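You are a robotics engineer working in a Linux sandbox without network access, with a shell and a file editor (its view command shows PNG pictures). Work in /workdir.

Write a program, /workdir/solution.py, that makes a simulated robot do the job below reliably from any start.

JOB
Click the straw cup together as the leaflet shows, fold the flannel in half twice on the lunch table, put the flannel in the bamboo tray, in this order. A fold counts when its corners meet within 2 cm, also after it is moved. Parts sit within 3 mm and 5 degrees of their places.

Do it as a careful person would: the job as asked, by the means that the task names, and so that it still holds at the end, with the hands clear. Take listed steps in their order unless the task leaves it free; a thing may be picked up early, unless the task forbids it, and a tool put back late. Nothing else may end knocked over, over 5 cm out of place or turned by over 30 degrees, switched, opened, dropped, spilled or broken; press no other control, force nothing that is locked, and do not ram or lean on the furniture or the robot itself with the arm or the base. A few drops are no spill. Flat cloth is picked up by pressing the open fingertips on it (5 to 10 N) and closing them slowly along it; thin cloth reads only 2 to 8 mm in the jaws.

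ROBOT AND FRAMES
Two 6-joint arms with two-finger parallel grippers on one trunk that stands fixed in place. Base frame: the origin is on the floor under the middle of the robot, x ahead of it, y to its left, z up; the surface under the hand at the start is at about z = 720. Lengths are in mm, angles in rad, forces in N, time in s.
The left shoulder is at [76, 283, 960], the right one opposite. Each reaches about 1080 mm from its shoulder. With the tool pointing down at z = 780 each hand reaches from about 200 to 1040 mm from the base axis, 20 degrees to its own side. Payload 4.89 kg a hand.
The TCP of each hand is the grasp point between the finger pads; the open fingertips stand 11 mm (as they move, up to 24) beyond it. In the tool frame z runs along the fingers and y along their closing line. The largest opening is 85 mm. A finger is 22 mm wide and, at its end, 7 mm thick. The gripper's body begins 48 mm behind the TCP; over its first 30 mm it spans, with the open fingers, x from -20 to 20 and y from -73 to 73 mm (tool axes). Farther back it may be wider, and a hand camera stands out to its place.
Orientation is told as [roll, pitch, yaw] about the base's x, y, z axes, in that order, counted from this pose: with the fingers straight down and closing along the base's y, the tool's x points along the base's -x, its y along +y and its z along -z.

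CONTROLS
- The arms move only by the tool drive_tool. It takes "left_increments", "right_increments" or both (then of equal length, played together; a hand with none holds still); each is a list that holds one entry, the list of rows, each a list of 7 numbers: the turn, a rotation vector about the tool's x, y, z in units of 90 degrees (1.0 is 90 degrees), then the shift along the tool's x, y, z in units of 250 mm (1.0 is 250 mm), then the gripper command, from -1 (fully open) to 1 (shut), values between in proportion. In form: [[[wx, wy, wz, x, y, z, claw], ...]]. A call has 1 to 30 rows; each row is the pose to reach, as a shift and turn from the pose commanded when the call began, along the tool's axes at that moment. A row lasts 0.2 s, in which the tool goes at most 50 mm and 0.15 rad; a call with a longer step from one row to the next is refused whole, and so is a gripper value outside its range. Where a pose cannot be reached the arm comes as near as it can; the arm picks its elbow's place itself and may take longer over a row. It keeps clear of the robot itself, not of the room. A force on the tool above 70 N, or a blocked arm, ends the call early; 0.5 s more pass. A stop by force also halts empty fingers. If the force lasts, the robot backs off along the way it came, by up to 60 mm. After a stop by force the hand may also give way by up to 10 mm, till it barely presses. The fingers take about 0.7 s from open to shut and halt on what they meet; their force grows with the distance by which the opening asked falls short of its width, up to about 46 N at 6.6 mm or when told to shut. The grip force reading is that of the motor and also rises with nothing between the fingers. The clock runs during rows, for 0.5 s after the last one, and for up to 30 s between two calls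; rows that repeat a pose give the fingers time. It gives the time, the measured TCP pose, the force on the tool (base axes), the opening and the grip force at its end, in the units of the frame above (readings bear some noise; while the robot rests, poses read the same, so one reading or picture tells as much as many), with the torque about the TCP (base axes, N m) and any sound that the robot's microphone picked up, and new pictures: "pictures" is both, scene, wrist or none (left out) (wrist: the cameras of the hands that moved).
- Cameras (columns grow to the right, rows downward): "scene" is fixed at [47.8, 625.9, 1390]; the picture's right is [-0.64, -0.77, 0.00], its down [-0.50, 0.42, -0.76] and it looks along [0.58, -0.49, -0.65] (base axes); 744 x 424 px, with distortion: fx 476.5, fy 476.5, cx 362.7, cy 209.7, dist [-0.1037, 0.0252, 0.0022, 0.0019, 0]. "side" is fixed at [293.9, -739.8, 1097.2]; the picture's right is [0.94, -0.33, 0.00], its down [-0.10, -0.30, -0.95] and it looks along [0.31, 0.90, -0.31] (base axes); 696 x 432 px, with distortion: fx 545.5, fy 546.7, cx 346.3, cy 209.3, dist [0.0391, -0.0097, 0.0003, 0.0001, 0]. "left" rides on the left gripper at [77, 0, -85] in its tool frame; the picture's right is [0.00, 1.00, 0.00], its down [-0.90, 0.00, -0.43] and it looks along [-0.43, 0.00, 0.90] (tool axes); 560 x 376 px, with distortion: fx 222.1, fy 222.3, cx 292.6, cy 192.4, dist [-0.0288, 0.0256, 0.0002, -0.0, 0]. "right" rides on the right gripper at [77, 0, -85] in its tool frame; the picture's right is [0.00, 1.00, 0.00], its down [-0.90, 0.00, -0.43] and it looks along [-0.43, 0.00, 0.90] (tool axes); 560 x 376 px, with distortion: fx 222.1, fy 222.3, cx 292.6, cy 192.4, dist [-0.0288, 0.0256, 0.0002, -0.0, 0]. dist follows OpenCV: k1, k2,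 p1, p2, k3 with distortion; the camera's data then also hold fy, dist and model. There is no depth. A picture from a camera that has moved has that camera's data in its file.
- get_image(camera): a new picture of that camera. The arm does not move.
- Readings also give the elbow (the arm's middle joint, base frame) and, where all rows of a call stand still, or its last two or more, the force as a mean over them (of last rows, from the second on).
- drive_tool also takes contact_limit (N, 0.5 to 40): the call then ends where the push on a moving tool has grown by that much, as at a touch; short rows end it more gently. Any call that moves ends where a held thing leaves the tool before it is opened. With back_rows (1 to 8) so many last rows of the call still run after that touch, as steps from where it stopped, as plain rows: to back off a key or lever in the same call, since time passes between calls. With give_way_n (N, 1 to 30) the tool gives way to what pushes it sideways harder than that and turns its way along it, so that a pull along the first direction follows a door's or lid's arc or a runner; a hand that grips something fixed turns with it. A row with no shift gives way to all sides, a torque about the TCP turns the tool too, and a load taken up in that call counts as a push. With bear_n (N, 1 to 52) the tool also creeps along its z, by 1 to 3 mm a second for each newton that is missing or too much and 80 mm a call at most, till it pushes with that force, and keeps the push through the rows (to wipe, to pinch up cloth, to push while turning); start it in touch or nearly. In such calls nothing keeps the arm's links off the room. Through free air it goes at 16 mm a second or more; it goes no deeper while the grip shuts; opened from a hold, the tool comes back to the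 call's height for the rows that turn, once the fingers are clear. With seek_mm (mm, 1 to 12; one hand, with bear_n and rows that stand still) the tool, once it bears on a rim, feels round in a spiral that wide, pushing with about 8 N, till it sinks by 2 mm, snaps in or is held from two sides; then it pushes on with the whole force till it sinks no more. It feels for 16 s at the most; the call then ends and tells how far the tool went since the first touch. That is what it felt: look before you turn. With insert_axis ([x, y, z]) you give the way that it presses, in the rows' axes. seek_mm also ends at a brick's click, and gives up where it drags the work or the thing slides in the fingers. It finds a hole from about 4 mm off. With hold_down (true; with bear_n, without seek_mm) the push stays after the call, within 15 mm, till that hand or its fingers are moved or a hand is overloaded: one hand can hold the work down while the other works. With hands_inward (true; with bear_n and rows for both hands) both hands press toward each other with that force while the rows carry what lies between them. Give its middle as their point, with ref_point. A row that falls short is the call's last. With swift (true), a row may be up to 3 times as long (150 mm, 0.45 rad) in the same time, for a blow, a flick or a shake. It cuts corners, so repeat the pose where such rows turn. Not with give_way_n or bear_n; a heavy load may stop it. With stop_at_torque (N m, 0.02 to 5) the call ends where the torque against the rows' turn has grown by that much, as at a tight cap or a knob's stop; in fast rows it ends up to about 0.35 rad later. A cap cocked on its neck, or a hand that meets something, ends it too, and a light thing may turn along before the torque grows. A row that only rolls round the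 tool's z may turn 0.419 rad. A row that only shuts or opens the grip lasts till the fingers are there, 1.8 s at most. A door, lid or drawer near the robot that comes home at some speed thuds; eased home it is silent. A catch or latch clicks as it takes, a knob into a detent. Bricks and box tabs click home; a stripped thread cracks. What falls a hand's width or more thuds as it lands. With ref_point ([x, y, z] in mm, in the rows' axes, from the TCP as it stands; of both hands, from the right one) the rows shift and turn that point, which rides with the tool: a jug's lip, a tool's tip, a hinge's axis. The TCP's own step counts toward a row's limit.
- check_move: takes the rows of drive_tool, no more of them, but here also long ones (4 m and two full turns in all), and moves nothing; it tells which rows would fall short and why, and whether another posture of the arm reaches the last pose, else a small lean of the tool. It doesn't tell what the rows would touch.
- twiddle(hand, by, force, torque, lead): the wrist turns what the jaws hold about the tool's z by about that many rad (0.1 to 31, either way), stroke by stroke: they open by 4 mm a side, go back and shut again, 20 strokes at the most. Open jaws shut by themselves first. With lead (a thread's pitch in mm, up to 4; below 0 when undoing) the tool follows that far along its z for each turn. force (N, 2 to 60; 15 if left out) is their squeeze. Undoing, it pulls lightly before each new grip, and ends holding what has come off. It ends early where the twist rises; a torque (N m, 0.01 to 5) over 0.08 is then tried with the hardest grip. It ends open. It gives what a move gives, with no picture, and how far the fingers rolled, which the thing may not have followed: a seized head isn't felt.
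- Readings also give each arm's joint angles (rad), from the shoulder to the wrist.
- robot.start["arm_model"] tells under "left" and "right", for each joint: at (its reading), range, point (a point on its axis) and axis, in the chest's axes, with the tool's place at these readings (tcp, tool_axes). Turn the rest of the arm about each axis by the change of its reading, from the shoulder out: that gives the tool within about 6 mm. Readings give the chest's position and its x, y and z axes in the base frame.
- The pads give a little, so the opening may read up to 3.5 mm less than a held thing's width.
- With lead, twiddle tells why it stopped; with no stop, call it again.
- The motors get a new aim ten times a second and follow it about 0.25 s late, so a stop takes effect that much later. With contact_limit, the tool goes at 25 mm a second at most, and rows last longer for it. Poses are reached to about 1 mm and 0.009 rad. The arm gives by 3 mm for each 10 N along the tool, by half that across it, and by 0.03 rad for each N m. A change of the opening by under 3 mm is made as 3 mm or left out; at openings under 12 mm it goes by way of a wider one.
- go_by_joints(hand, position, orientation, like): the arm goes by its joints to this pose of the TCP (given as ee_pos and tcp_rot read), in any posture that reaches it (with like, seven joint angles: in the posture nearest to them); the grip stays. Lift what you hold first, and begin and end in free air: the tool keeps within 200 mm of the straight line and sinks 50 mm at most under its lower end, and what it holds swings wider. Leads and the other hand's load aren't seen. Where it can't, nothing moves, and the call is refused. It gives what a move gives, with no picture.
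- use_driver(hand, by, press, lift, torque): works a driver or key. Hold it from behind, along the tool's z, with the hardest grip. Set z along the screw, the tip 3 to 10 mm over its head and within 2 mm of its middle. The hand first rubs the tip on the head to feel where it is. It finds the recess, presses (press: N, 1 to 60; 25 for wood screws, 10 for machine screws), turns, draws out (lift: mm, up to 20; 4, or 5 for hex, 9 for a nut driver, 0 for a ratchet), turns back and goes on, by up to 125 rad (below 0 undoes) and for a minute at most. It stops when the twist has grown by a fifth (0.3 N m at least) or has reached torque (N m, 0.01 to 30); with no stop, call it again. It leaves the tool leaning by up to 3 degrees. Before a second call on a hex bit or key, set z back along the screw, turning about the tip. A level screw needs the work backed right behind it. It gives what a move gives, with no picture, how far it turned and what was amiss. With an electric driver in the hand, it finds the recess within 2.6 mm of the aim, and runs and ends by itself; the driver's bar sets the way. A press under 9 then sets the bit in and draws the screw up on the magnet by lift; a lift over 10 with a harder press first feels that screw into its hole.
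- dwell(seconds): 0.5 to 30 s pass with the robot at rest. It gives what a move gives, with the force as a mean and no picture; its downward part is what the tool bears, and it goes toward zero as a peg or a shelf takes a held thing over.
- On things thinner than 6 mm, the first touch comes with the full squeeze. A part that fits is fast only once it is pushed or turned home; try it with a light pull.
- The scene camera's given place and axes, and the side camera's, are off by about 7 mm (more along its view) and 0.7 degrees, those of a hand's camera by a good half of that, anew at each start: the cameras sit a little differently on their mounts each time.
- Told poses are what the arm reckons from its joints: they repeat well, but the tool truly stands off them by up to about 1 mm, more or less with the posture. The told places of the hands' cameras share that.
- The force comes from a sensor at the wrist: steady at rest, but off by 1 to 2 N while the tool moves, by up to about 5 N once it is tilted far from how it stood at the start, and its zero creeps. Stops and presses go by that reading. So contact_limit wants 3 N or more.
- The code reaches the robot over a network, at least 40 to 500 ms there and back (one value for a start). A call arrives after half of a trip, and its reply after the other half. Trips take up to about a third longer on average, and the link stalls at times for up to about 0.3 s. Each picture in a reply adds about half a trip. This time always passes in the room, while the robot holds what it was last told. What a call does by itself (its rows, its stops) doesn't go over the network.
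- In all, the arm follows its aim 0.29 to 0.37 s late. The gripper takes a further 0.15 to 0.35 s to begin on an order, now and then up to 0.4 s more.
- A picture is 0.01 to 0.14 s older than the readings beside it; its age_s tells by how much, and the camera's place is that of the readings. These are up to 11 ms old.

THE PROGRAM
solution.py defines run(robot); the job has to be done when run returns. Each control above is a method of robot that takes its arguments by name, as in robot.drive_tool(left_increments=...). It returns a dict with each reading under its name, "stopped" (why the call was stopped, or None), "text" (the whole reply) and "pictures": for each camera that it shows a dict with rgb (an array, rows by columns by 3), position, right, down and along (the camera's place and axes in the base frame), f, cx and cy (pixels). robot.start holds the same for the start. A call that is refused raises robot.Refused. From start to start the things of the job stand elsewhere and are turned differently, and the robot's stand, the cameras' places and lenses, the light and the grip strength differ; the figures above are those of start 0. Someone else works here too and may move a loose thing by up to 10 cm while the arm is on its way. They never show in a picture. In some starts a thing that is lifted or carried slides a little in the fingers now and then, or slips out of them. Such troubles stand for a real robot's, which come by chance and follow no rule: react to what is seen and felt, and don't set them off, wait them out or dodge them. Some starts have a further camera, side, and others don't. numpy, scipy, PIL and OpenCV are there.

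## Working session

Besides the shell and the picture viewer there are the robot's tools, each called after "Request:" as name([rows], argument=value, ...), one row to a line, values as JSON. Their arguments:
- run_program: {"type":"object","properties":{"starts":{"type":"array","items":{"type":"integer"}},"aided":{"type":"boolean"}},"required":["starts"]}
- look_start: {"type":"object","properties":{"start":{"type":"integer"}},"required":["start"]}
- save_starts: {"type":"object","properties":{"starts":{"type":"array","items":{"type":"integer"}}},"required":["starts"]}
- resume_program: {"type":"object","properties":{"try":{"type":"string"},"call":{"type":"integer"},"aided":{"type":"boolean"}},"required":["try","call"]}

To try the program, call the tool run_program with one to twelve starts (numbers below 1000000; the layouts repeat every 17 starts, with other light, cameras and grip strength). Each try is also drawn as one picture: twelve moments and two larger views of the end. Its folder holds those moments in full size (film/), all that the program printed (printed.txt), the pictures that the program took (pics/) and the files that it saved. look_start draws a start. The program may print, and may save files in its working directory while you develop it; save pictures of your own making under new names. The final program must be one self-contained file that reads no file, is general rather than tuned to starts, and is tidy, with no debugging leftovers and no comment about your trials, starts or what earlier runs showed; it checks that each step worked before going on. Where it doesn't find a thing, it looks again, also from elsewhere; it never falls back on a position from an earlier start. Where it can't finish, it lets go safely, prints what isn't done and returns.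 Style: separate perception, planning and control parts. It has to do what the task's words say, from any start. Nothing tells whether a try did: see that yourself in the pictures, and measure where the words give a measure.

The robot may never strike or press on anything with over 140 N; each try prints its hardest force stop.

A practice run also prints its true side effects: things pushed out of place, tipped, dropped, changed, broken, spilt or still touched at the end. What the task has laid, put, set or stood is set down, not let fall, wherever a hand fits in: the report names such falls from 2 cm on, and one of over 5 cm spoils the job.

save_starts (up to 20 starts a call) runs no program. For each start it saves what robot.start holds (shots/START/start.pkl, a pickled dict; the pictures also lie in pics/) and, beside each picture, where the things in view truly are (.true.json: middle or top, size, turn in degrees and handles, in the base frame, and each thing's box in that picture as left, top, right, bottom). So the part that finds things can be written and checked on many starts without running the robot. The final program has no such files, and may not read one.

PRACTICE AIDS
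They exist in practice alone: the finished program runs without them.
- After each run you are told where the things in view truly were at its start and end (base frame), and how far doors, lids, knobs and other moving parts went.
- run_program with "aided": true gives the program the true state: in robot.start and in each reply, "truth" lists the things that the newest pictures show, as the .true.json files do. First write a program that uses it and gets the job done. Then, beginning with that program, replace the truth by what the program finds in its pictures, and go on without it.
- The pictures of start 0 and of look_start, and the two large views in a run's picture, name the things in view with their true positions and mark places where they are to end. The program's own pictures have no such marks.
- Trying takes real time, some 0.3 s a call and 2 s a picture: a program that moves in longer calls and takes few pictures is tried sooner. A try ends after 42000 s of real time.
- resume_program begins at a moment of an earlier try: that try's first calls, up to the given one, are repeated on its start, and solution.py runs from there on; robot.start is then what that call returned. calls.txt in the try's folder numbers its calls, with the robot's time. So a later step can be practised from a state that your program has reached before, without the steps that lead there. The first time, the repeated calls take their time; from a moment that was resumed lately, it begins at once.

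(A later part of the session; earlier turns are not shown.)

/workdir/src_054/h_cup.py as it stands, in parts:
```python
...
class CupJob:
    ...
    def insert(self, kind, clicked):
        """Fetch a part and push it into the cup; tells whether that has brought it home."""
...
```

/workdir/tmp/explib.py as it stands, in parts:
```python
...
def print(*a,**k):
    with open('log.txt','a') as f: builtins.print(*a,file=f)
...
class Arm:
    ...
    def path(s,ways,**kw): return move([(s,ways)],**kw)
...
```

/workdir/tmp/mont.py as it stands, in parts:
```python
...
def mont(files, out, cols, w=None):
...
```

Request:
run_program(starts=[615,616], aided=true)

```text
start 615: the program ran to its end; ended at 421 s after 165 calls; force stops 0; side effects: none; picture: runs/056_start615/film.png
truly, at the start (base frame, mm): two-handled cup holder middle [764.0, -62.0, 756.0], turned -139.0 degrees; white cup liner middle [761.0, -222.0, 773.0], turned -95.0 degrees; purple name band middle [750.0, -317.0, 735.0], turned -95.0 degrees; blue straw middle [752.0, -395.0, 790.0], turned -95.0 degrees; yellow cup lid middle [671.0, -217.0, 742.0], turned -95.0 degrees; pink mouthpiece middle [659.0, -302.0, 743.0], turned -95.0 degrees; green straw cover middle [658.0, -372.0, 762.0], turned -95.0 degrees; flannel middle [695.0, 145.0, 738.0], its own corners [[599.0, 157.0, 723.0], [682.0, 83.0, 723.0], [871.0, 177.0, 723.0], [661.0, 252.0, 725.0]], 38% lying open; lunch table top [850.0, 50.0, 720.0], turned -180.0 degrees; cloth tray top [611.0, 354.0, 725.0], turned -65.0 degrees; bamboo tray middle [611.0, 354.0, 729.0], turned -65.0 degrees; cup parts board middle [710.0, -296.0, 742.0], turned -95.0 degrees
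truly, at the end (base frame, mm): two-handled cup holder middle [546.0, -478.0, 756.0], turned -90.0 degrees; white cup liner middle [545.0, -479.0, 773.0], turned -177.0 degrees; purple name band middle [546.0, -479.0, 773.0], turned -65.0 degrees; blue straw middle [545.0, -480.0, 799.0], turned -168.0 degrees; yellow cup lid middle [545.0, -479.0, 823.0], turned -72.0 degrees; pink mouthpiece middle [545.0, -480.0, 866.0], turned -32.0 degrees; green straw cover middle [545.0, -479.0, 855.0], turned -95.0 degrees; flannel middle [695.0, 145.0, 738.0], its own corners [[599.0, 157.0, 723.0], [682.0, 83.0, 723.0], [871.0, 177.0, 723.0], [661.0, 252.0, 725.0]], 38% lying open; lunch table top [850.0, 50.0, 720.0], turned -180.0 degrees; cloth tray top [611.0, 354.0, 725.0], turned -65.0 degrees; cup parts board middle [710.0, -296.0, 742.0], turned -95.0 degrees; bamboo tray middle [611.0, 354.0, 729.0], turned -65.0 degrees

start 616: the program ran to its end; ended at 379 s after 167 calls; force stops 0; side effects: none; picture: runs/056_start616/film.png
truly, at the start (base frame, mm): two-handled cup holder middle [733.0, -114.0, 756.0], turned 162.0 degrees; white cup liner middle [740.0, -267.0, 773.0], turned -90.0 degrees; purple name band middle [737.0, -363.0, 735.0], turned -90.0 degrees; blue straw middle [745.0, -440.0, 790.0], turned -90.0 degrees; yellow cup lid middle [650.0, -270.0, 742.0], turned -90.0 degrees; pink mouthpiece middle [586.0, -273.0, 728.0], turned -20.0 degrees; green straw cover middle [650.0, -425.0, 762.0], turned -90.0 degrees; flannel middle [695.0, 95.0, 738.0], its own corners [[599.0, 107.0, 723.0], [682.0, 33.0, 723.0], [871.0, 127.0, 723.0], [661.0, 202.0, 725.0]], 38% lying open; lunch table top [850.0, 0.0, 720.0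], turned -180.0 degrees; cloth tray top [611.0, 342.0, 725.0], turned -60.0 degrees; cup parts board middle [695.0, -345.0, 742.0], turned -90.0 degrees; bamboo tray middle [611.0, 342.0, 729.0], turned -60.0 degrees; straw cup leaflet middle [1030.0, 22.0, 853.0], turned -110.0 degrees
truly, at the end (base frame, mm): two-handled cup holder middle [546.0, -519.0, 756.0], turned 91.0 degrees; white cup liner middle [546.0, -519.0, 773.0], turned 172.0 degrees; purple name band middle [547.0, -519.0, 773.0], turned -73.0 degrees; blue straw middle [546.0, -519.0, 799.0], turned -77.0 degrees; yellow cup lid middle [546.0, -519.0, 823.0], turned -68.0 degrees; pink mouthpiece middle [546.0, -519.0, 866.0], turned 88.0 degrees; green straw cover middle [546.0, -519.0, 855.0], turned -15.0 degrees; flannel middle [695.0, 95.0, 738.0], its own corners [[599.0, 107.0, 723.0], [682.0, 33.0, 723.0], [871.0, 127.0, 723.0], [661.0, 202.0, 725.0]], 38% lying open; lunch table top [850.0, 0.0, 720.0], turned -180.0 degrees; cloth tray top [611.0, 342.0, 725.0], turned -60.0 degrees; cup parts board middle [695.0, -345.0, 742.0], turned -90.0 degrees; bamboo tray middle [611.0, 342.0, 729.0], turned -60.0 degrees
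```

```bash
cd /workdir; for s in 615 616; do echo == $s; grep -n "!!\|>> add" runs/056_start$s/log.txt; done; awk '/>> add straw/,/>> add mouthpiece/' runs/056_start615/log.txt | cut -c1-230
```

```text
== 615
73:>> add liner
114:>> add band
155:>> add lid
195:>> add straw
218:!! bring_over_cup: the straw has slipped out of the fingers
219:!! add: the straw has slipped out of the fingers
241:>> add straw
290:>> add mouthpiece
326:>> add cover
== 616
67:>> add liner
107:>> add band
148:>> add lid
188:>> add straw
238:>> add mouthpiece
291:>> add cover
>> add straw
>> pick_up straw
>> reach_for straw
>> look_closely straw
   233.4 r n11 [807.3, -367.0, 174.0] > [805.9, -365.4, 173.4] y-15 l0 F[-0.7, -0.1, -0.3] g60.5/0.2 wrist  
   235.6 r n6 [785.5, -448.1, 174.0] > [786.0, -448.4, 174.6] y-15 l0 F[-0.4, 0.2, -0.6] g60.5/0.0 wrist  
   237.8 r n6 [752.9, -395.9, 174.0] > [753.4, -396.3, 174.6] y-15 l0 F[0.1, -0.8, -0.8] g60.5/0.1 wrist  
<< search straw straw mid [752.1, -394.6, 69.9] ax [-0.003, 0.0, 1.0] ERR [0.1, 0.4, -0.1] tilt 0/0
<< look_closely  straw mid [752.1, -394.6, 70.0] ax [-0.003, 0.0, 1.0] ERR [0.1, 0.4, 0.0] tilt 0/0
   240.3 r n3 [751.7, -394.6, 174.0] > [752.6, -394.9, 174.6] y-15 l0 F[-0.3, -0.6, -1.0] g38.5/0.1  
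   243.1 r n9 [751.9, -394.6, 133.0] > [751.7, -394.7, 133.5] y-15 l0 F[-0.3, 0.0, -0.5] g38.5/0.1 6  
   244.6 r n3 [751.9, -394.6, 133.0] > [751.7, -394.7, 133.8] y-15 l0 F[-0.2, 0.1, -0.4] g38.5/0.1 wrist  
   AGREE 0.85 straw mid [752.4, -394.8, 70.0] ax [-0.013, 0.005, 1.0] ERR [0.4, 0.2, 0.0] tilt 1/0
<< reach_for  (straw mid [752.1, -394.6, 70.0] ax [-0.003, 0.0, 1.0] ERR [0.1, 0.4, 0.0] tilt 0/0, Way([751.9, -394.6, 133.0] yaw -15 lean 0))
   246.7 r n2 [751.9, -394.6, 133.0] > [751.7, -394.7, 133.8] y-15 l0 F[-0.1, 0.0, -0.3] g15.5/35.4  
<< pick_up  (straw mid [-0.5, 0.0, 63.8] ax [0.005, 0.0, -1.0], Way([751.9, -394.6, 133.0] yaw -15 lean 0))
>> bring_over_cup straw mid [-0.5, 0.0, 63.8] ax [0.005, 0.0, -1.0]
>> sight_cup lid . 125.80
   248.3 r n14 [621.4, -479.0, 260.8] > [752.8, -394.9, 244.2] y-15 l0 F[-0.6, -0.7, -0.4] g0.0/29.3 wrist stopped in row 5 (right hand): the held thing left the tool; the commanded  
   251.4 r n10 [621.4, -479.0, 260.8] > [621.4, -478.7, 260.6] y0 l0 F[-0.1, -0.2, -0.6] g0.0/28.6 wrist  
   AGREE 0.85 lid mid [544.7, -479.3, 103.0] ax [0.0, 0.0, 1.0] ERR [-0.3, -0.3, 0.0] tilt 0/0
<< sight_cup  .
   SEEN lid mid [544.7, -479.3, 103.0] ax [0.0, 0.0, 1.0] ERR [-0.3, -0.3, 0.0] tilt 0/0
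!! bring_over_cup: the straw has slipped out of the fingers
!! add: the straw has slipped out of the fingers
>> let_go
>> let_go
   253.6 r n3 [621.4, -478.7, 260.6] > [621.5, -478.7, 260.5] y0 l0 F[-0.1, -0.3, -0.6] g24.1/0.0  
   254.7 r n1 [621.4, -478.7, 260.6] > [621.5, -478.7, 260.5] y0 l0 F[-0.1, -0.3, -0.5] g24.1/0.0  
>> take_stock
   258.6 r n15 [657.4, -375.3, 245.0] > [657.1, -375.7, 244.6] y-84 l0 F[-0.8, -0.7, -1.1] g85.0/0.1 wrist  
   262.9 r n16 [673.1, -356.0, 245.0] > [673.4, -356.4, 244.2] y6 l0 F[-1.1, -1.2, -0.4] g85.0/0.1 wrist  
   267.2 r n16 [653.8, -340.3, 245.0] > [654.0, -340.9, 244.4] y96 l0 F[0.1, -0.8, -0.3] g85.0/0.0 wrist  
<< search_seated lid lid mid [545.2, -480.3, 103.0] ax [0.0, 0.0, 1.0] ERR [0.2, -1.3, 0.0] tilt 0/0
<< search straw straw mid [752.8, -394.6, 68.6] ax [0.002, -0.001, 1.0] ERR [0.8, 0.4, -1.4] tilt 0/0
<< search mouthpiece mouthpiece mid [659.3, -301.6, 20.3] ax [0.005, -0.007, 1.0] ERR [0.3, 0.4, -2.7] tilt 0/0
<< search cover cover mid [658.7, -372.1, 40.6] ax [0.004, -0.004, 1.0] ERR [0.7, -0.1, -1.4] tilt 0/0
<< find_rectangle (., ., .) Rect([709.1, -296.4, 8.0] 175.0)
   EDGE 446.0 -404.0 board Rect([709.1, -296.4, 8.0] 175.0) [710.0, -296.0, 742.0] mount [4.74, -2.46, 0.8, 0.22, -0.0, -0.05] table 720.0
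   SEEN holder mid [545.2, -480.3, 23.0] ax [0.0, 0.0, 1.0] ERR [-0.8, -2.3, 0.0] tilt 0/0
   SEEN mouthpiece mid [659.3, -301.6, 20.3] ax [0.005, -0.007, 1.0] ERR [0.3, 0.4, -2.7] tilt 0/0
   SEEN cover mid [658.7, -372.1, 40.6] ax [0.004, -0.004, 1.0] ERR [0.7, -0.1, -1.4] tilt 0/0
   SEEN liner mid [545.2, -480.3, 53.0] ax [0.0, 0.0, 1.0] ERR [0.2, -1.3, 0.0] tilt 0/0
   SEEN band mid [545.2, -480.3, 53.0] ax [0.0, 0.0, 1.0] ERR [0.2, -1.3, 0.0] tilt 0/0
   SEEN lid mid [545.2, -480.3, 103.0] ax [0.0, 0.0, 1.0] ERR [0.2, -1.3, 0.0] tilt 0/0
   SEEN straw mid [752.8, -394.6, 68.6] ax [0.002, -0.001, 1.0] ERR [0.8, 0.4, -1.4] tilt 0/0
>> add straw
>> pick_up straw
>> reach_for straw
>> look_closely straw
   274.3 r n6 [707.1, -353.5, 172.6] > [707.1, -354.9, 171.8] y95 l0 F[-0.5, -0.5, -0.1] g60.1/0.1 wrist  
   276.5 r n6 [790.7, -346.2, 172.6] > [790.8, -347.1, 171.8] y95 l0 F[-1.0, -0.6, -0.5] g60.1/0.1 wrist  
   278.8 r n6 [752.8, -394.6, 172.6] > [753.5, -395.5, 171.6] y95 l0 F[-0.4, -0.1, -0.4] g60.1/0.0 wrist  
<< search straw straw mid [751.9, -395.2, 70.0] ax [0.005, -0.003, 1.0] ERR [-0.1, -0.2, 0.0] tilt 0/0
<< look_closely  straw mid [751.9, -395.2, 70.0] ax [0.005, -0.003, 1.0] ERR [-0.1, -0.2, 0.0] tilt 0/0
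   281.4 r n3 [752.4, -395.4, 172.6] > [752.4, -396.5, 172.0] y95 l0 F[-0.7, 0.0, -0.8] g38.2/0.0  
   283.9 r n8 [752.2, -395.3, 133.0] > [752.5, -396.5, 132.1] y95 l0 F[-0.9, -0.5, 0.0] g38.2/0.0 6  
   285.4 r n3 [752.2, -395.3, 133.0] > [752.5, -396.4, 132.3] y95 l0 F[-0.7, -0.7, 0.0] g38.2/0.1 wrist  
   AGREE 0.87 straw mid [751.8, -394.6, 70.0] ax [0.006, -0.017, 1.0] ERR [-0.2, 0.4, 0.0] tilt 1/0
<< reach_for  (straw mid [751.9, -395.2, 70.0] ax [0.005, -0.003, 1.0] ERR [-0.1, -0.2, 0.0] tilt 0/0, Way([752.2, -395.3, 133.0] yaw 95 lean 0))
   287.4 r n2 [752.2, -395.3, 133.0] > [752.5, -396.5, 132.3] y95 l0 F[-0.9, -0.9, -0.2] g15.8/35.8  
<< pick_up  (straw mid [-1.5, 0.0, 62.3] ax [0.005, -0.0, -1.0], Way([752.2, -395.3, 133.0] yaw 95 lean 0))
>> bring_over_cup straw mid [-1.5, 0.0, 62.3] ax [0.005, -0.0, -1.0]
>> sight_cup lid . 124.30
   292.6 r n21 [621.8, -480.3, 259.3] > [621.9, -480.5, 259.5] y-0 l0 F[-0.2, 0.3, -0.9] g15.8/35.6 wrist  
   AGREE 0.86 lid mid [544.9, -479.3, 103.0] ax [0.0, 0.0, 1.0] ERR [-0.1, -0.3, 0.0] tilt 0/0
<< sight_cup  .
   SEEN lid mid [544.9, -479.3, 103.0] ax [0.0, 0.0, 1.0] ERR [-0.1, -0.3, 0.0] tilt 0/0
<< bring_over_cup  straw mid [-3.2, 0.3, 62.2] ax [0.022, -0.003, -1.0]
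   HELD straw mid [624.6, -480.3, 197.3] ax [-0.015, -0.002, 1.0] ERR [0.6, -0.3, 0.3] tilt 1/0
>> lower_into_cup straw mid [-3.2, 0.3, 62.2] ax [0.022, -0.003, -1.0]
   294.8 r n5 [543.1, -479.4, 257.2] > [542.9, -479.9, 257.2] y-0 l1 F[-0.2, -0.4, -0.4] g15.8/35.8  
>> aim_straw straw mid [-3.2, 0.3, 62.2] ax [0.022, -0.003, -1.0]
   296.2 r n3 [543.1, -479.4, 250.2] > [543.1, -479.7, 249.9] y-0 l1 F[-0.7, -0.8, 0.3] g15.8/35.9 wrist  
<< aim_straw  straw mid [-4.1, -0.1, 62.5] ax [0.022, -0.001, -1.0]
   HELD straw mid [545.9, -480.2, 187.3] ax [-0.001, 0.005, 1.0] ERR [1.9, -0.2, -0.7] tilt 0/1
   297.6 r n1 [542.2, -478.9, 245.6] > [542.5, -478.6, 246.0] y0 l1 F[-0.2, -0.8, 0.3] g15.8/35.7 5  
   298.9 r n2 [541.8, -478.6, 245.6] > [542.6, -478.9, 246.0] y0 l1 F[-0.2, -0.9, 0.5] g15.8/36.2  
   300.2 r n2 [541.3, -477.9, 245.6] > [541.8, -477.7, 246.2] y0 l1 F[-0.3, -0.8, 0.1] g15.8/36.1  
   301.5 r n2 [541.6, -478.4, 245.6] > [541.4, -478.8, 245.9] y0 l1 F[0.0, -0.5, -0.1] g15.8/35.6  
>> tap_for_hole 241.58
   303.0 r n3 [541.6, -478.4, 245.6] > [541.4, -478.8, 245.9] y0 l1 F[-0.1, -0.6, -0.1] g15.8/36.5  
   305.0 r n10 [541.6, -478.4, 231.6] > [541.5, -478.9, 241.5] y0 l1 F[-0.7, -0.6, 0.4] g15.8/36.0 3.5 stopped in row 6 (right hand): the force on the tool changed by as much as  
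   306.6 r n3 [543.4, -478.4, 245.6] > [544.0, -478.2, 245.6] y0 l1 F[-1.3, -0.9, -1.0] g15.8/35.5  
   309.5 r n10 [543.4, -478.4, 231.6] > [544.0, -478.2, 231.2] y0 l1 F[-0.5, 0.0, 0.1] g15.8/35.8 3.5  
   315.4 r n26 [543.4, -478.4, 129.6] > [544.4, -478.4, 141.8] y0 l1 F[-1.1, -0.4, 2.0] g15.8/35.2 9 stopped in row 26 (right hand): the force on the tool changed by as much as 
<< lower_into_cup  True
>> press 22.00 -0.90 .
   316.7 r n2 [544.4, -478.4, 139.4] > [544.6, -478.5, 141.6] y0 l1 F[-1.4, -0.2, 6.9] g15.8/36.0  
   318.0 r n2 [544.4, -478.4, 136.4] > [544.3, -478.4, 141.5] y0 l1 F[-1.0, -0.4, 11.6] g15.8/35.9  
   319.4 r n2 [544.4, -478.4, 133.6] > [544.8, -478.5, 141.4] y0 l1 F[-2.3, 0.0, 19.3] g15.8/35.4  
   320.4 r n1 [544.4, -478.4, 139.6] > [544.3, -478.4, 141.6] y0 l1 F[-0.6, -0.6, 5.0] g15.8/36.4  
   321.6 r n1 [544.4, -478.4, 141.4] > [544.4, -478.5, 141.7] y0 l1 F[-0.8, -0.6, 2.4] g15.8/35.3  
   323.3 r n2 [544.4, -478.4, 141.4] > [544.4, -477.5, 141.1] y0 l1 F[-0.8, -0.6, -0.1] g38.5/0.1  
   324.8 r n3 [545.2, -478.1, 179.4] > [545.3, -477.7, 178.7] y0 l1 F[-1.1, -0.5, -1.1] g38.5/0.0  
>> add mouthpiece
```

```bash
cd /workdir && grep -l "DROPPED straw" runs/*/log.txt | tr '\n' ' '; echo; sed -n 133,175p runs/055_start615/calls.txt | tr '\n' ';'; echo; grep -n "check_move" runs/055_start616/calls.txt; sed -n 110,150p runs/055_start616/calls.txt | tr '\n' ';'; grep -l "straw has slipped" runs/*/log.txt | tr '\n' ' '; grep -h "has slipped" runs/*/log.txt | grep -v "!! add" | sort | uniq -c
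```

```text
runs/017_start10/log.txt runs/017_start14/log.txt runs/017_start6/log.txt 
133 381.1 s drive_tool;134 381.4 s check_move;135 385.1 s drive_tool;136 387.0 s drive_tool;137 388.5 s drive_tool;138 390.1 s drive_tool;139 391.4 s drive_tool;140 392.7 s drive_tool;141 394.0 s drive_tool;142 395.5 s drive_tool;143 398.4 s drive_tool;144 400.0 s drive_tool;145 401.3 s drive_tool;146 402.6 s drive_tool;147 403.9 s drive_tool;148 405.2 s drive_tool;149 406.5 s drive_tool;150 407.6 s drive_tool;151 409.6 s drive_tool;152 411.9 s drive_tool;153 418.0 s drive_tool;154 420.9 s drive_tool;155 422.8 s drive_tool;156 424.3 s drive_tool;157 426.9 s drive_tool;158 431.2 s drive_tool;159 435.4 s drive_tool;160 444.5 s drive_tool;161 446.4 s drive_tool;162 449.4 s drive_tool;163 451.2 s drive_tool;164 452.8 s drive_tool;165 455.2 s drive_tool;166 459.5 s drive_tool;167 463.8 s drive_tool;168 472.9 s drive_tool;169 474.8 s drive_tool;170 477.7 s drive_tool;171 479.9 s drive_tool;172 481.4 s drive_tool;173 483.9 s drive_tool;174 488.1 s drive_tool;175 492.4 s drive_tool;
113:113 281.8 s check_move
240:240 661.7 s check_move
110 277.1 s drive_tool;111 278.8 s drive_tool;112 281.6 s drive_tool;113 281.8 s check_move;114 285.4 s drive_tool;115 287.0 s drive_tool;116 288.4 s drive_tool;117 289.8 s drive_tool;118 291.0 s drive_tool;119 292.2 s drive_tool;120 293.4 s drive_tool;121 294.8 s drive_tool;122 297.6 s drive_tool;123 299.1 s drive_tool;124 300.3 s drive_tool;125 301.5 s drive_tool;126 302.7 s drive_tool;127 303.9 s drive_tool;128 305.1 s drive_tool;129 306.0 s drive_tool;130 307.6 s drive_tool;131 309.8 s drive_tool;132 312.8 s drive_tool;133 315.6 s drive_tool;134 317.4 s drive_tool;135 318.8 s drive_tool;136 323.9 s drive_tool;137 325.7 s drive_tool;138 329.9 s drive_tool;139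 333.9 s drive_tool;140 339.6 s drive_tool;141 342.3 s drive_tool;142 344.1 s drive_tool;143 345.5 s drive_tool;144 350.6 s drive_tool;145 352.4 s drive_tool;146 356.6 s drive_tool;147 360.6 s drive_tool;148 366.4 s drive_tool;149 369.2 s drive_tool;150 371.0 s drive_tool;runs/017_start9/log.txt runs/056_start615/log.txt       3 !! bring_over_cup: the lid has slipped out of the fingers
      1 !! bring_over_cup: the liner has slipped out of the fingers
      1 !! bring_over_cup: the mouthpiece has slipped out of the fingers
      1 !! bring_over_cup: the straw has slipped out of the fingers
      1 !! lower_into_cup: the mouthpiece has slipped out of the fingers
      1 !! lower_into_cup: the straw has slipped out of the fingers
     32 !! move_holder: the holder has slipped out of the fingers
```

```bash
cd /workdir && cat > solution.py <<'E'
def run(robot):
    s=robot.start
    print(s['text'])
    for c in ('right','side','scene'):
        try:
            r=robot.get_image(camera=c)
        except Exception as e: print(e); continue
        for t in r.get('truth',[]):
            if 'blue' in t['name'] or 'lid' in t['name']: print(c,t)
    r=robot.dwell(seconds=1); print(r['text'])
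E
awk '/DROPPED straw/,/>> add mouthpiece/' runs/017_start10/log.txt | grep -A45 ">> bring_over" | cut -c1-200 | head -80
```

```text
>> bring_over_cup straw mid [-44.6, 0.0, 42.3] ax [0.907, 0.0, -0.422]
   296.0 r n10 [648.3, -567.4, 268.0] > [649.1, -566.9, 268.3] y89 l22 F[-1.4, -0.8, -0.1] g15.7/47.4  
   301.9 r n22 [555.5, -498.6, 285.7] > [556.2, -498.9, 286.4] y-75 l62 F[-1.3, -1.6, -1.2] g15.7/47.7  
   303.6 r n4 [547.0, -492.3, 287.3] > [547.9, -493.3, 288.0] y-90 l65 F[-0.9, -2.4, -1.5] g15.7/47.4 wrist  
<< bring_over_cup  straw mid [-45.0, -0.1, 43.1] ax [0.902, -0.001, -0.433]
   HELD straw mid [547.9, -473.1, 229.1] ax [-0.005, -0.013, 1.0] ERR [0.9, 0.9, 0.1] tilt 1/1
>> lower_into_cup straw mid [-45.0, -0.1, 43.1] ax [0.902, -0.001, -0.433]
   305.5 r n3 [547.2, -492.2, 254.2] > [547.7, -492.9, 254.5] y-90 l65 F[-1.9, -1.6, -0.9] g15.7/47.7  
   307.1 r n3 [547.2, -492.2, 241.2] > [547.7, -493.0, 241.9] y-90 l65 F[-1.8, -2.0, -0.7] g15.7/47.9 5  
   308.7 r n29 [547.2, -492.2, 126.2] > [547.8, -493.0, 237.8] y-90 l65 F[-1.8, -1.6, 0.7] g15.7/47.8 9 stopped in row 3 (right hand): the force on the tool changed by as much as  
>> feel_for_hole
   326.3 r n3 [547.8, -493.0, 237.8] > [546.6, -492.8, 237.0] y-90 l65 F[0.3, -2.8, 7.1] g15.7/47.5 12 4 [-0.9039850774359486, 0.004275568806077712, 0.42754262861673376]  the right tool went since the
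   327.5 r n1 [547.8, -493.0, 239.9] > [546.4, -492.9, 237.2] y-90 l65 F[-1.2, -2.2, -0.6] g15.7/47.6  
<< lower_into_cup  False
   328.9 r n2 [546.4, -492.9, 262.2] > [547.1, -492.7, 261.9] y-89 l65 F[-1.8, -1.8, -1.7] g15.7/48.3  
>> bring_over_cup straw mid [-45.0, -0.1, 43.1] ax [0.902, -0.001, -0.433]
   330.0 r n1 [546.4, -492.9, 268.0] > [547.1, -492.5, 267.4] y-89 l65 F[-2.5, -1.8, -1.5] g15.7/47.2  
   332.2 r n3 [547.3, -492.2, 288.2] > [547.8, -491.6, 287.9] y-90 l64 F[-1.0, -1.2, -0.6] g15.7/47.3 wrist  
<< bring_over_cup  straw mid [-45.0, -0.2, 42.8] ax [0.905, 0.001, -0.426]
   HELD straw mid [547.1, -472.7, 228.8] ax [0.01, 0.012, 1.0] ERR [0.1, 1.3, -1.2] tilt 1/2
>> lower_into_cup straw mid [-45.0, -0.2, 42.8] ax [0.905, 0.001, -0.426]
   334.0 r n3 [547.2, -492.4, 253.9] > [548.0, -491.6, 253.7] y-90 l65 F[-2.2, -1.5, -0.6] g15.7/47.9  
   335.6 r n3 [547.2, -492.4, 240.9] > [548.2, -491.6, 240.5] y-90 l65 F[-1.8, -1.5, -0.1] g15.7/47.6 5  
   337.1 r n2 [547.2, -492.7, 240.9] > [548.2, -491.6, 240.4] y-90 l65 F[-1.6, -1.6, -0.2] g15.7/48.0  
   338.5 r n2 [547.2, -493.0, 240.9] > [548.0, -492.6, 240.6] y-90 l65 F[-1.3, -1.5, -0.7] g15.7/47.9  
   339.9 r n2 [547.4, -492.4, 240.9] > [548.0, -491.3, 240.6] y-90 l65 F[-1.8, -1.4, -0.4] g15.7/47.8  
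   341.5 r n29 [547.4, -492.4, 125.9] > [547.8, -491.2, 237.0] y-90 l65 F[-1.7, -1.5, 0.5] g15.7/47.7 9 stopped in row 3 (right hand): the force on the tool changed by as much as  
>> feel_for_hole
   359.1 r n3 [547.8, -491.2, 237.0] > [547.9, -491.8, 235.5] y-90 l65 F[-1.0, -1.6, 7.1] g15.7/47.8 12 4 [-0.9031281420232036, 0.009016130809964218, 0.4292764476079875]  the right tool went since the
   360.4 r n1 [547.8, -491.2, 239.1] > [548.7, -491.6, 235.7] y-90 l65 F[-1.6, -1.7, -0.6] g15.7/48.0  
<< lower_into_cup  False
   361.8 r n2 [548.7, -491.6, 260.7] > [548.6, -491.7, 260.6] y-90 l65 F[-0.9, -1.8, -1.6] g15.7/47.4  
>> bring_over_cup straw mid [-45.0, -0.2, 42.8] ax [0.905, 0.001, -0.426]
   363.0 r n1 [548.7, -491.6, 268.0] > [548.6, -491.6, 267.9] y-90 l65 F[-1.8, -1.8, -1.6] g15.7/48.1  
   365.1 r n3 [547.1, -492.4, 287.9] > [547.3, -492.3, 287.7] y-90 l65 F[-1.9, -1.6, -1.7] g15.7/47.6 wrist  
<< bring_over_cup  straw mid [-44.7, -0.4, 42.2] ax [0.913, 0.005, -0.407]
   HELD straw mid [546.7, -473.4, 229.2] ax [0.008, 0.024, 1.0] ERR [0.7, 1.6, -1.8] tilt 1/2
>> lower_into_cup straw mid [-44.7, -0.4, 42.2] ax [0.913, 0.005, -0.407]
   366.9 r n3 [547.2, -493.1, 253.0] > [547.2, -492.7, 252.7] y-90 l66 F[-1.6, -2.2, -0.8] g15.7/47.4  
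   368.7 r n3 [547.2, -493.1, 240.0] > [547.3, -492.8, 239.9] y-90 l66 F[-1.4, -2.2, -0.9] g15.7/47.6 5  
   370.1 r n2 [547.1, -493.9, 240.0] > [547.3, -493.8, 240.1] y-90 l66 F[-1.8, -1.6, -1.0] g15.7/47.7  
   371.9 r n29 [547.1, -493.9, 125.0] > [547.2, -493.6, 235.3] y-90 l66 F[-1.5, -1.7, 0.2] g15.7/47.4 9 stopped in row 4 (right hand): the force on the tool changed by as much as  
>> feel_for_hole
   389.4 r n3 [547.2, -493.6, 235.3] > [546.6, -494.1, 234.2] y-90 l66 F[-1.1, -2.5, 6.2] g15.7/47.0 12 4 [-0.9147949594293139, -0.00403911802174467, 0.4038983383579659]  the right tool went since the
   390.7 r n1 [547.2, -493.6, 237.2] > [546.8, -494.0, 234.3] y-90 l66 F[-1.7, -1.2, 2.7] g15.7/48.0  
<< lower_into_cup  False
   392.0 r n2 [546.8, -494.0, 259.3] > [546.3, -494.1, 258.7] y-90 l66 F[-1.7, -1.5, -1.8] g15.7/47.5  
>> put_back straw Way([648.3, -567.4, 28.3] yaw 89 lean 22)
   397.7 r n23 [639.9, -561.3, 268.0] > [639.5, -561.0, 267.5] y74 l25 F[-0.9, -0.9, -0.3] g15.7/47.3  
   400.6 r n9 [648.3, -567.4, 78.3] > [647.6, -567.5, 77.7] y89 l22 F[-0.9, -1.4, -0.6] g15.7/47.9  
!! add: the straw catches on the rim
>> let_go
>> let_go
   404.1 r n13 [647.6, -567.5, 28.0] > [648.0, -567.3, 28.7] y89 l22 F[-1.3, -0.8, 0.1] g15.7/47.8 5  
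   406.1 r n3 [647.6, -567.5, 28.0] > [647.9, -567.3, 28.7] y89 l22 F[-1.3, -1.1, 0.4] g40.0/0.0  
   408.8 r n8 [647.6, -567.5, 215.0] > [647.7, -567.7, 215.2] y89 l22 F[-0.5, -1.7, -0.5] g40.0/0.0  
>> take_stock
   414.5 r n23 [648.9, -381.5, 245.0] > [648.5, -381.6, 245.4] y-76 l1 F[-0.3, -1.3, 0.4] g85.3/0.0  
   416.3 r n4 [648.9, -373.1, 245.0] > [648.3, -373.0, 245.2] y-84 l0 F[-0.7, -1.2, 0.5] g85.3/0.0 wrist  
   420.7 r n16 [664.5, -353.7, 245.0] > [664.3, -354.1, 245.5] y6 l0 F[-0.4, -0.6, 0.2] g85.3/0.0 wrist  
   425.2 r n16 [645.1, -338.1, 245.0] > [644.8, -338.1, 245.8] y96 l0 F[-0.1, -0.5, 0.7] g85.3/0.1 wrist  
<< search_seated lid lid mid [546.4, -473.1, 103.0] ax [0.0, 0.0, 1.0] ERR [-0.6, -0.1, 0.0] tilt 0/0
<< search straw straw mid [648.1, -514.7, 5.8] ax [-0.02, -1.0, -0.003] ERR [-0.9, -1.7, -0.2] tilt 90/88
<< search mouthpiece mouthpiece mid [645.2, -305.0, 21.9] ax [-0.007, 0.007, 1.0] ERR [0.2, -0.0, -1.1] tilt 1/0
<< search cover cover mid [650.0, -375.5, 40.8] ax [-0.003, 0.001, 1.0] ERR [-0.0, -0.5, -1.2] tilt 0/0
<< find_rectangle (., ., .) Rect([696.5, -297.5, 8.0] 0.0)
   EDGE 447.0 -403.0 board Rect([696.5, -297.5, 8.0] 0.0) [695.0, -295.0, 742.0] mount [-0.36, 0.97, -10.26, -0.59, -0.21, -0.12] table 720.0
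   SEEN holder mid [546.4, -473.1, 23.0] ax [0.0, 0.0, 1.0] ERR [-1.6, -0.1, 0.0] tilt 0/0
   SEEN mouthpiece mid [645.2, -305.0, 21.9] ax [-0.007, 0.007, 1.0] ERR [0.2, -0.0, -1.1] tilt 1/0
   SEEN cover mid [650.0, -375.5, 40.8] ax [-0.003, 0.001, 1.0] ERR [-0.0, -0.5, -1.2] tilt 0/0
   SEEN liner mid [546.4, -473.1, 53.0] ax [0.0, 0.0, 1.0] ERR [-0.6, -0.1, 0.0] tilt 0/0
   SEEN band mid [546.4, -473.1, 53.0] ax [0.0, 0.0, 1.0] ERR [-1.6, -0.1, 0.0] tilt 0/0
   SEEN lid mid [546.4, -473.1, 103.0] ax [0.0, 0.0, 1.0] ERR [-0.6, -0.1, 0.0] tilt 0/0
   SEEN straw mid [648.1, -514.7, 5.8] ax [-0.02, -1.0, -0.003] ERR [-0.9, -1.7, -0.2] tilt 90/88
>> add straw
   434.1 r n1 [645.1, -338.1, 245.0] > [644.8, -338.1, 245.8] y96 l0 F[-0.2, -0.6, 0.6] g85.3/0.1  
>> sight_cup lid . 24
   437.0 r n9 [538.0, -396.6, 159.0] > [537.7, -397.0, 159.9] y96 l0 F[0.2, 0.0, 0.2] g85.3/0.0 wrist  
--
>> bring_over_cup straw mid [-39.7, 0.0, 52.6] ax [0.817, 0.0, -0.577]
```

Request:
resume_program(try="055_start616", call=122, aided=true)

```text
start 616: the program ran to its end; ended at 300 s after 4 calls; force stops 0; side effects: cup straw is still touched; picture: runs/057_start616/film.png
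truly, at the start (base frame, mm): two-handled cup holder middle [733.0, -114.0, 756.0], turned 162.0 degrees; white cup liner middle [740.0, -267.0, 773.0], turned -90.0 degrees; purple name band middle [737.0, -363.0, 735.0], turned -90.0 degrees; blue straw middle [745.0, -440.0, 790.0], turned -90.0 degrees; yellow cup lid middle [650.0, -270.0, 742.0], turned -90.0 degrees; pink mouthpiece middle [586.0, -273.0, 728.0], turned -20.0 degrees; green straw cover middle [650.0, -425.0, 762.0], turned -90.0 degrees; flannel middle [695.0, 95.0, 738.0], its own corners [[599.0, 107.0, 723.0], [682.0, 33.0, 723.0], [871.0, 127.0, 723.0], [661.0, 202.0, 725.0]], 38% lying open; lunch table top [850.0, 0.0, 720.0], turned -180.0 degrees; cloth tray top [611.0, 342.0, 725.0], turned -60.0 degrees; cup parts board middle [695.0, -345.0, 742.0], turned -90.0 degrees; bamboo tray middle [611.0, 342.0, 729.0], turned -60.0 degrees; straw cup leaflet middle [1030.0, 22.0, 853.0], turned -110.0 degrees
truly, at the end (base frame, mm): two-handled cup holder middle [546.0, -519.0, 756.0], turned 90.0 degrees; white cup liner middle [546.0, -519.0, 773.0], turned 163.0 degrees; purple name band middle [547.0, -518.0, 773.0], turned -71.0 degrees; blue straw middle [552.0, -524.0, 889.0], turned -149.0 degrees; yellow cup lid middle [546.0, -519.0, 823.0], turned -80.0 degrees; pink mouthpiece middle [586.0, -273.0, 728.0], turned -20.0 degrees; green straw cover middle [650.0, -425.0, 762.0], turned -90.0 degrees; flannel middle [695.0, 95.0, 738.0], its own corners [[599.0, 107.0, 723.0], [682.0, 33.0, 723.0], [871.0, 127.0, 723.0], [661.0, 202.0, 725.0]], 38% lying open; lunch table top [850.0, 0.0, 720.0], turned -180.0 degrees; cloth tray top [611.0, 342.0, 725.0], turned -60.0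 degrees; cup parts board middle [695.0, -345.0, 742.0], turned -90.0 degrees; bamboo tray middle [611.0, 342.0, 729.0], turned -60.0 degrees
time_s: 297.6
left_ee_pos: [559.1, 329.5, 1054.9]
left_tcp_rot: [0.0, -0.002, 0.0]
left_contact_force: [-0.4, 0.2, -0.2]
left_ft_torque: [-0.03, -0.05, 0.02]
left_finger_gap: 85.3
left_grip_force: 0.1
left_joint angles: [-0.089, 0.016, 0.0, 1.782, 1.799, 1.571, -0.089]
left_elbow: [67.1, 414.1, 1385.0]
right_ee_pos: [551.0, -500.7, 949.1]
right_tcp_rot: [0.058, 1.019, 1.361]
right_contact_force: [-1.0, -0.9, 1.6]
right_ft_torque: [0.27, -0.14, 0.08]
right_finger_gap: 16.0
right_grip_force: 38.1
right_joint angles: [-0.03, 0.351, 0.0, 1.901, 1.873, 2.543, -1.157]
right_elbow: [206.0, -417.1, 1359.0]
right joints allow a turn about the tool's z of: [4.189, -1.92]
chest position: [-0.2, -0.0, 960.0]
chest axes: [[1.0, 0.0, 0.0], [0.0, 1.0, 0.0], [0.0, 0.0, 1.0]]
right {'name': 'blue straw', 'centre': [552.0, -524.0, 889.0], 'size': [16.0, 16.0, 124.0], 'yaw': -149.0, 'tilt': 8, 'foot_top_z': [826.0, 952.0]}
right {'name': 'yellow cup lid', 'centre': [546.0, -519.0, 823.0], 'size': [66.0, 66.0, 28.0], 'yaw': -80.0, 'tilt': 0, 'foot_top_z': [809.0, 837.0]}
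side {'name': 'blue straw', 'centre': [552.0, -524.0, 889.0], 'size': [16.0, 16.0, 124.0], 'yaw': -149.0, 'tilt': 8, 'foot_top_z': [826.0, 952.0]}
side {'name': 'yellow cup lid', 'centre': [546.0, -519.0, 823.0], 'size': [66.0, 66.0, 28.0], 'yaw': -80.0, 'tilt': 0, 'foot_top_z': [809.0, 837.0]}
scene {'name': 'blue straw', 'centre': [552.0, -524.0, 889.0], 'size': [16.0, 16.0, 124.0], 'yaw': -149.0, 'tilt': 8, 'foot_top_z': [826.0, 952.0]}
scene {'name': 'yellow cup lid', 'centre': [546.0, -519.0, 823.0], 'size': [66.0, 66.0, 28.0], 'yaw': -80.0, 'tilt': 0, 'foot_top_z': [809.0, 837.0]}
time_s: 300.0
left_ee_pos: [559.1, 329.5, 1054.9]
left_tcp_rot: [0.0, -0.002, 0.0]
left_contact_force: [-0.6, 0.1, -0.2]
left_mean force: [-0.34, 0.17, -0.16]
left_ft_torque: [-0.03, -0.07, 0.02]
left_finger_gap: 85.3
left_grip_force: 0.1
left_joint angles: [-0.089, 0.016, 0.0, 1.782, 1.799, 1.571, -0.089]
left_elbow: [67.1, 414.1, 1385.0]
right_ee_pos: [551.0, -500.7, 949.2]
right_tcp_rot: [0.058, 1.019, 1.361]
right_contact_force: [-1.0, -0.8, 1.3]
right_mean force: [-1.1, -0.76, 1.27]
right_ft_torque: [0.24, -0.13, 0.09]
right_finger_gap: 16.0
right_grip_force: 37.0
right_joint angles: [-0.03, 0.351, 0.0, 1.901, 1.871, 2.543, -1.157]
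right_elbow: [206.0, -417.1, 1359.0]
chest position: [-0.2, -0.0, 960.0]
chest axes: [[1.0, 0.0, 0.0], [0.0, 1.0, 0.0], [0.0, 0.0, 1.0]]
```

```bash
cd /workdir && python3 - <<'E'
import cv2,sys
sys.path.insert(0,'tmp')
from mont import mont
ims=[]
for d,ns in (('055_start615',(164,168,170)),('055_start616',(139,143,145))):
    for n in ns:
        i=cv2.imread(f'runs/{d}/pics/{n:03d}_right.png'); ims.append(i[200:330,225:365])
mont(ims,'tmp/a.png',3,420)
E
sed -n 1,200p src/b_view.py; cat tmp/ed.py
```

```text
# ---------------------------------------------------------------------------
# Perception: pictures
# ---------------------------------------------------------------------------

class Camera:
    """What has been learnt about a hand camera."""

    def __init__(self):
        self.mount = np.zeros(6)    # shift (mm) and turn (rad) from the told place, in its own axes
        self.gains = None           # colour balance that gives the table a set tone


class View:
    """A hand camera's picture without lens distortion, with the hand's pose at that time."""

    def __init__(self, shot, camera, table_height, tcp, tool_axes, gap):
        self.camera, self.tcp, self.tool_axes, self.gap = camera, tcp, tool_axes, gap
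        self.told_eye = np.array(shot['position'], float) - table_height * Z
        u, _, vt = np.linalg.svd(np.column_stack([shot['right'], shot['down'], shot['along']]))
        self.told_axes = u @ vt
        self.focal = np.array([shot['f'], shot.get('fy', shot['f'])], float)
        self.centre = np.array([shot['cx'], shot['cy']], float)
        raw = np.asarray(shot['rgb'])[..., :3].astype(np.float32)
        self.size = np.array(raw.shape[1::-1])
        matrix = np.array([[self.focal[0], 0, self.centre[0]], [0, self.focal[1], self.centre[1]], [0, 0, 1]])
        maps = cv2.initUndistortRectifyMap(matrix, np.array(shot.get('dist', np.zeros(5)), float), None,
                                           matrix, tuple(int(n) for n in self.size), cv2.CV_32FC1)
        raw = cv2.remap(raw, *maps, cv2.INTER_CUBIC, borderMode=cv2.BORDER_REPLICATE).clip(0, 255)
        inside = np.all([(m >= 1) & (m <= n - 2) for m, n in zip(maps, self.size)], 0)
        self.clear = inside & ~self._hand_mask()
        if camera.gains is None:
            camera.gains = table_balance(raw[self.clear])
        self.rgb = raw * camera.gains
        self.rgb /= np.percentile(self.rgb[self.clear].max(1), 75)
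        hsv = cv2.cvtColor(cv2.GaussianBlur(self.rgb, (0, 0), .6), cv2.COLOR_RGB2HSV)
        self.hue, self.saturation, self.value = cv2.split(hsv)
        self._masks = {}

    def pose(self, mount=None):
        mount = self.camera.mount if mount is None else mount
        return (self.told_eye + self.told_axes @ mount[:3],
                self.told_axes @ Rotation.from_rotvec(mount[3:]).as_matrix())

    @property
    def eye(self):
        return self.pose()[0]

    def project(self, points, mount=None):
        eye, axes = self.pose(mount)
        local = (np.asarray(points, float) - eye) @ axes
        return local[..., :2] / np.maximum(local[..., 2:], 1) * self.focal + self.centre

    def on_level(self, pixels, z):
        """Where the rays of these pixels meet the level z."""
        eye, axes = self.pose()
        flat = (np.asarray(pixels, float) - self.centre) / self.focal
        rays = np.concatenate([flat, np.ones_like(flat[..., :1])], -1) @ axes.T
        return eye + rays * (z - eye[2]) / np.minimum(rays[..., 2:], -1e-3)

    def sample(self, image, pixels):
        return map_coordinates(image.astype(np.float32, copy=False), [pixels[..., 1], pixels[..., 0]], order=1)

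    def _hand_mask(self):
        mask = np.zeros(self.size[::-1], np.uint8)
        for corners in box_corners(hand_boxes(self.gap)[2:]):
            pixels = self.project(self.tcp + corners @ self.tool_axes.T)
            cv2.fillConvexPoly(mask, cv2.convexHull(pixels.clip(-3000, 3000).astype(np.int32)), 1)
        return cv2.dilate(mask, np.ones((9, 9), np.uint8)) > 0

    def behind_hand(self, points, margin=1.5):
        """Which points the fingers hide."""
        start = (points - self.tcp) @ self.tool_axes
        way = (self.eye - self.tcp) @ self.tool_axes - start
        way = np.where(np.abs(way) < 1e-6, 1e-6, way)
        boxes = hand_boxes(self.gap)[2:, :, None]
        a, b = (boxes[:, 0] - margin - start) / way, (boxes[:, 1] + margin - start) / way
        enter, leave = np.minimum(a, b).max(2), np.maximum(a, b).min(2)
        return ((enter < leave) & (leave > 0) & (enter < 1)).any(0)

    def mask(self, kind):
        """The pixels in a part's colour."""
        if kind.name not in self._masks:
            found = np.any([((self.hue - low) % 360 <= high - low)
                            & (self.saturation >= pale) & (self.saturation <= full)
                            for low, high, pale, full in kind.colours], 0)
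            self._masks[kind.name] = (found & (self.value > .1)).astype(np.float32)
        return self._masks[kind.name]


def table_balance(pixels):
    """Channel gains from a picture that mostly shows the light wooden table."""
    brightness = pixels.sum(1)
    light = pixels[brightness > np.percentile(brightness, 45)]
    unburnt = light[light.max(1) < 250]
    tone = np.median(unburnt if len(unburnt) > 2000 else light, 0)
    return (np.array([1, .87, .64]) / tone).astype(np.float32)


def sub(f,a,b,n=1):
    f='/workdir/'+f; s=open(f).read(); assert s.count(a)>=1,(f,a); assert n is None or s.count(a)==n,(f,a,s.count(a)); open(f,'w').write(s.replace(a,b))
def cut(f,a,b,new):
    f='/workdir/'+f; s=open(f).read(); i=s.index(a); j=s.index(b,i+1) if b else len(s); open(f,'w').write(s[:i]+new+s[j:])
```

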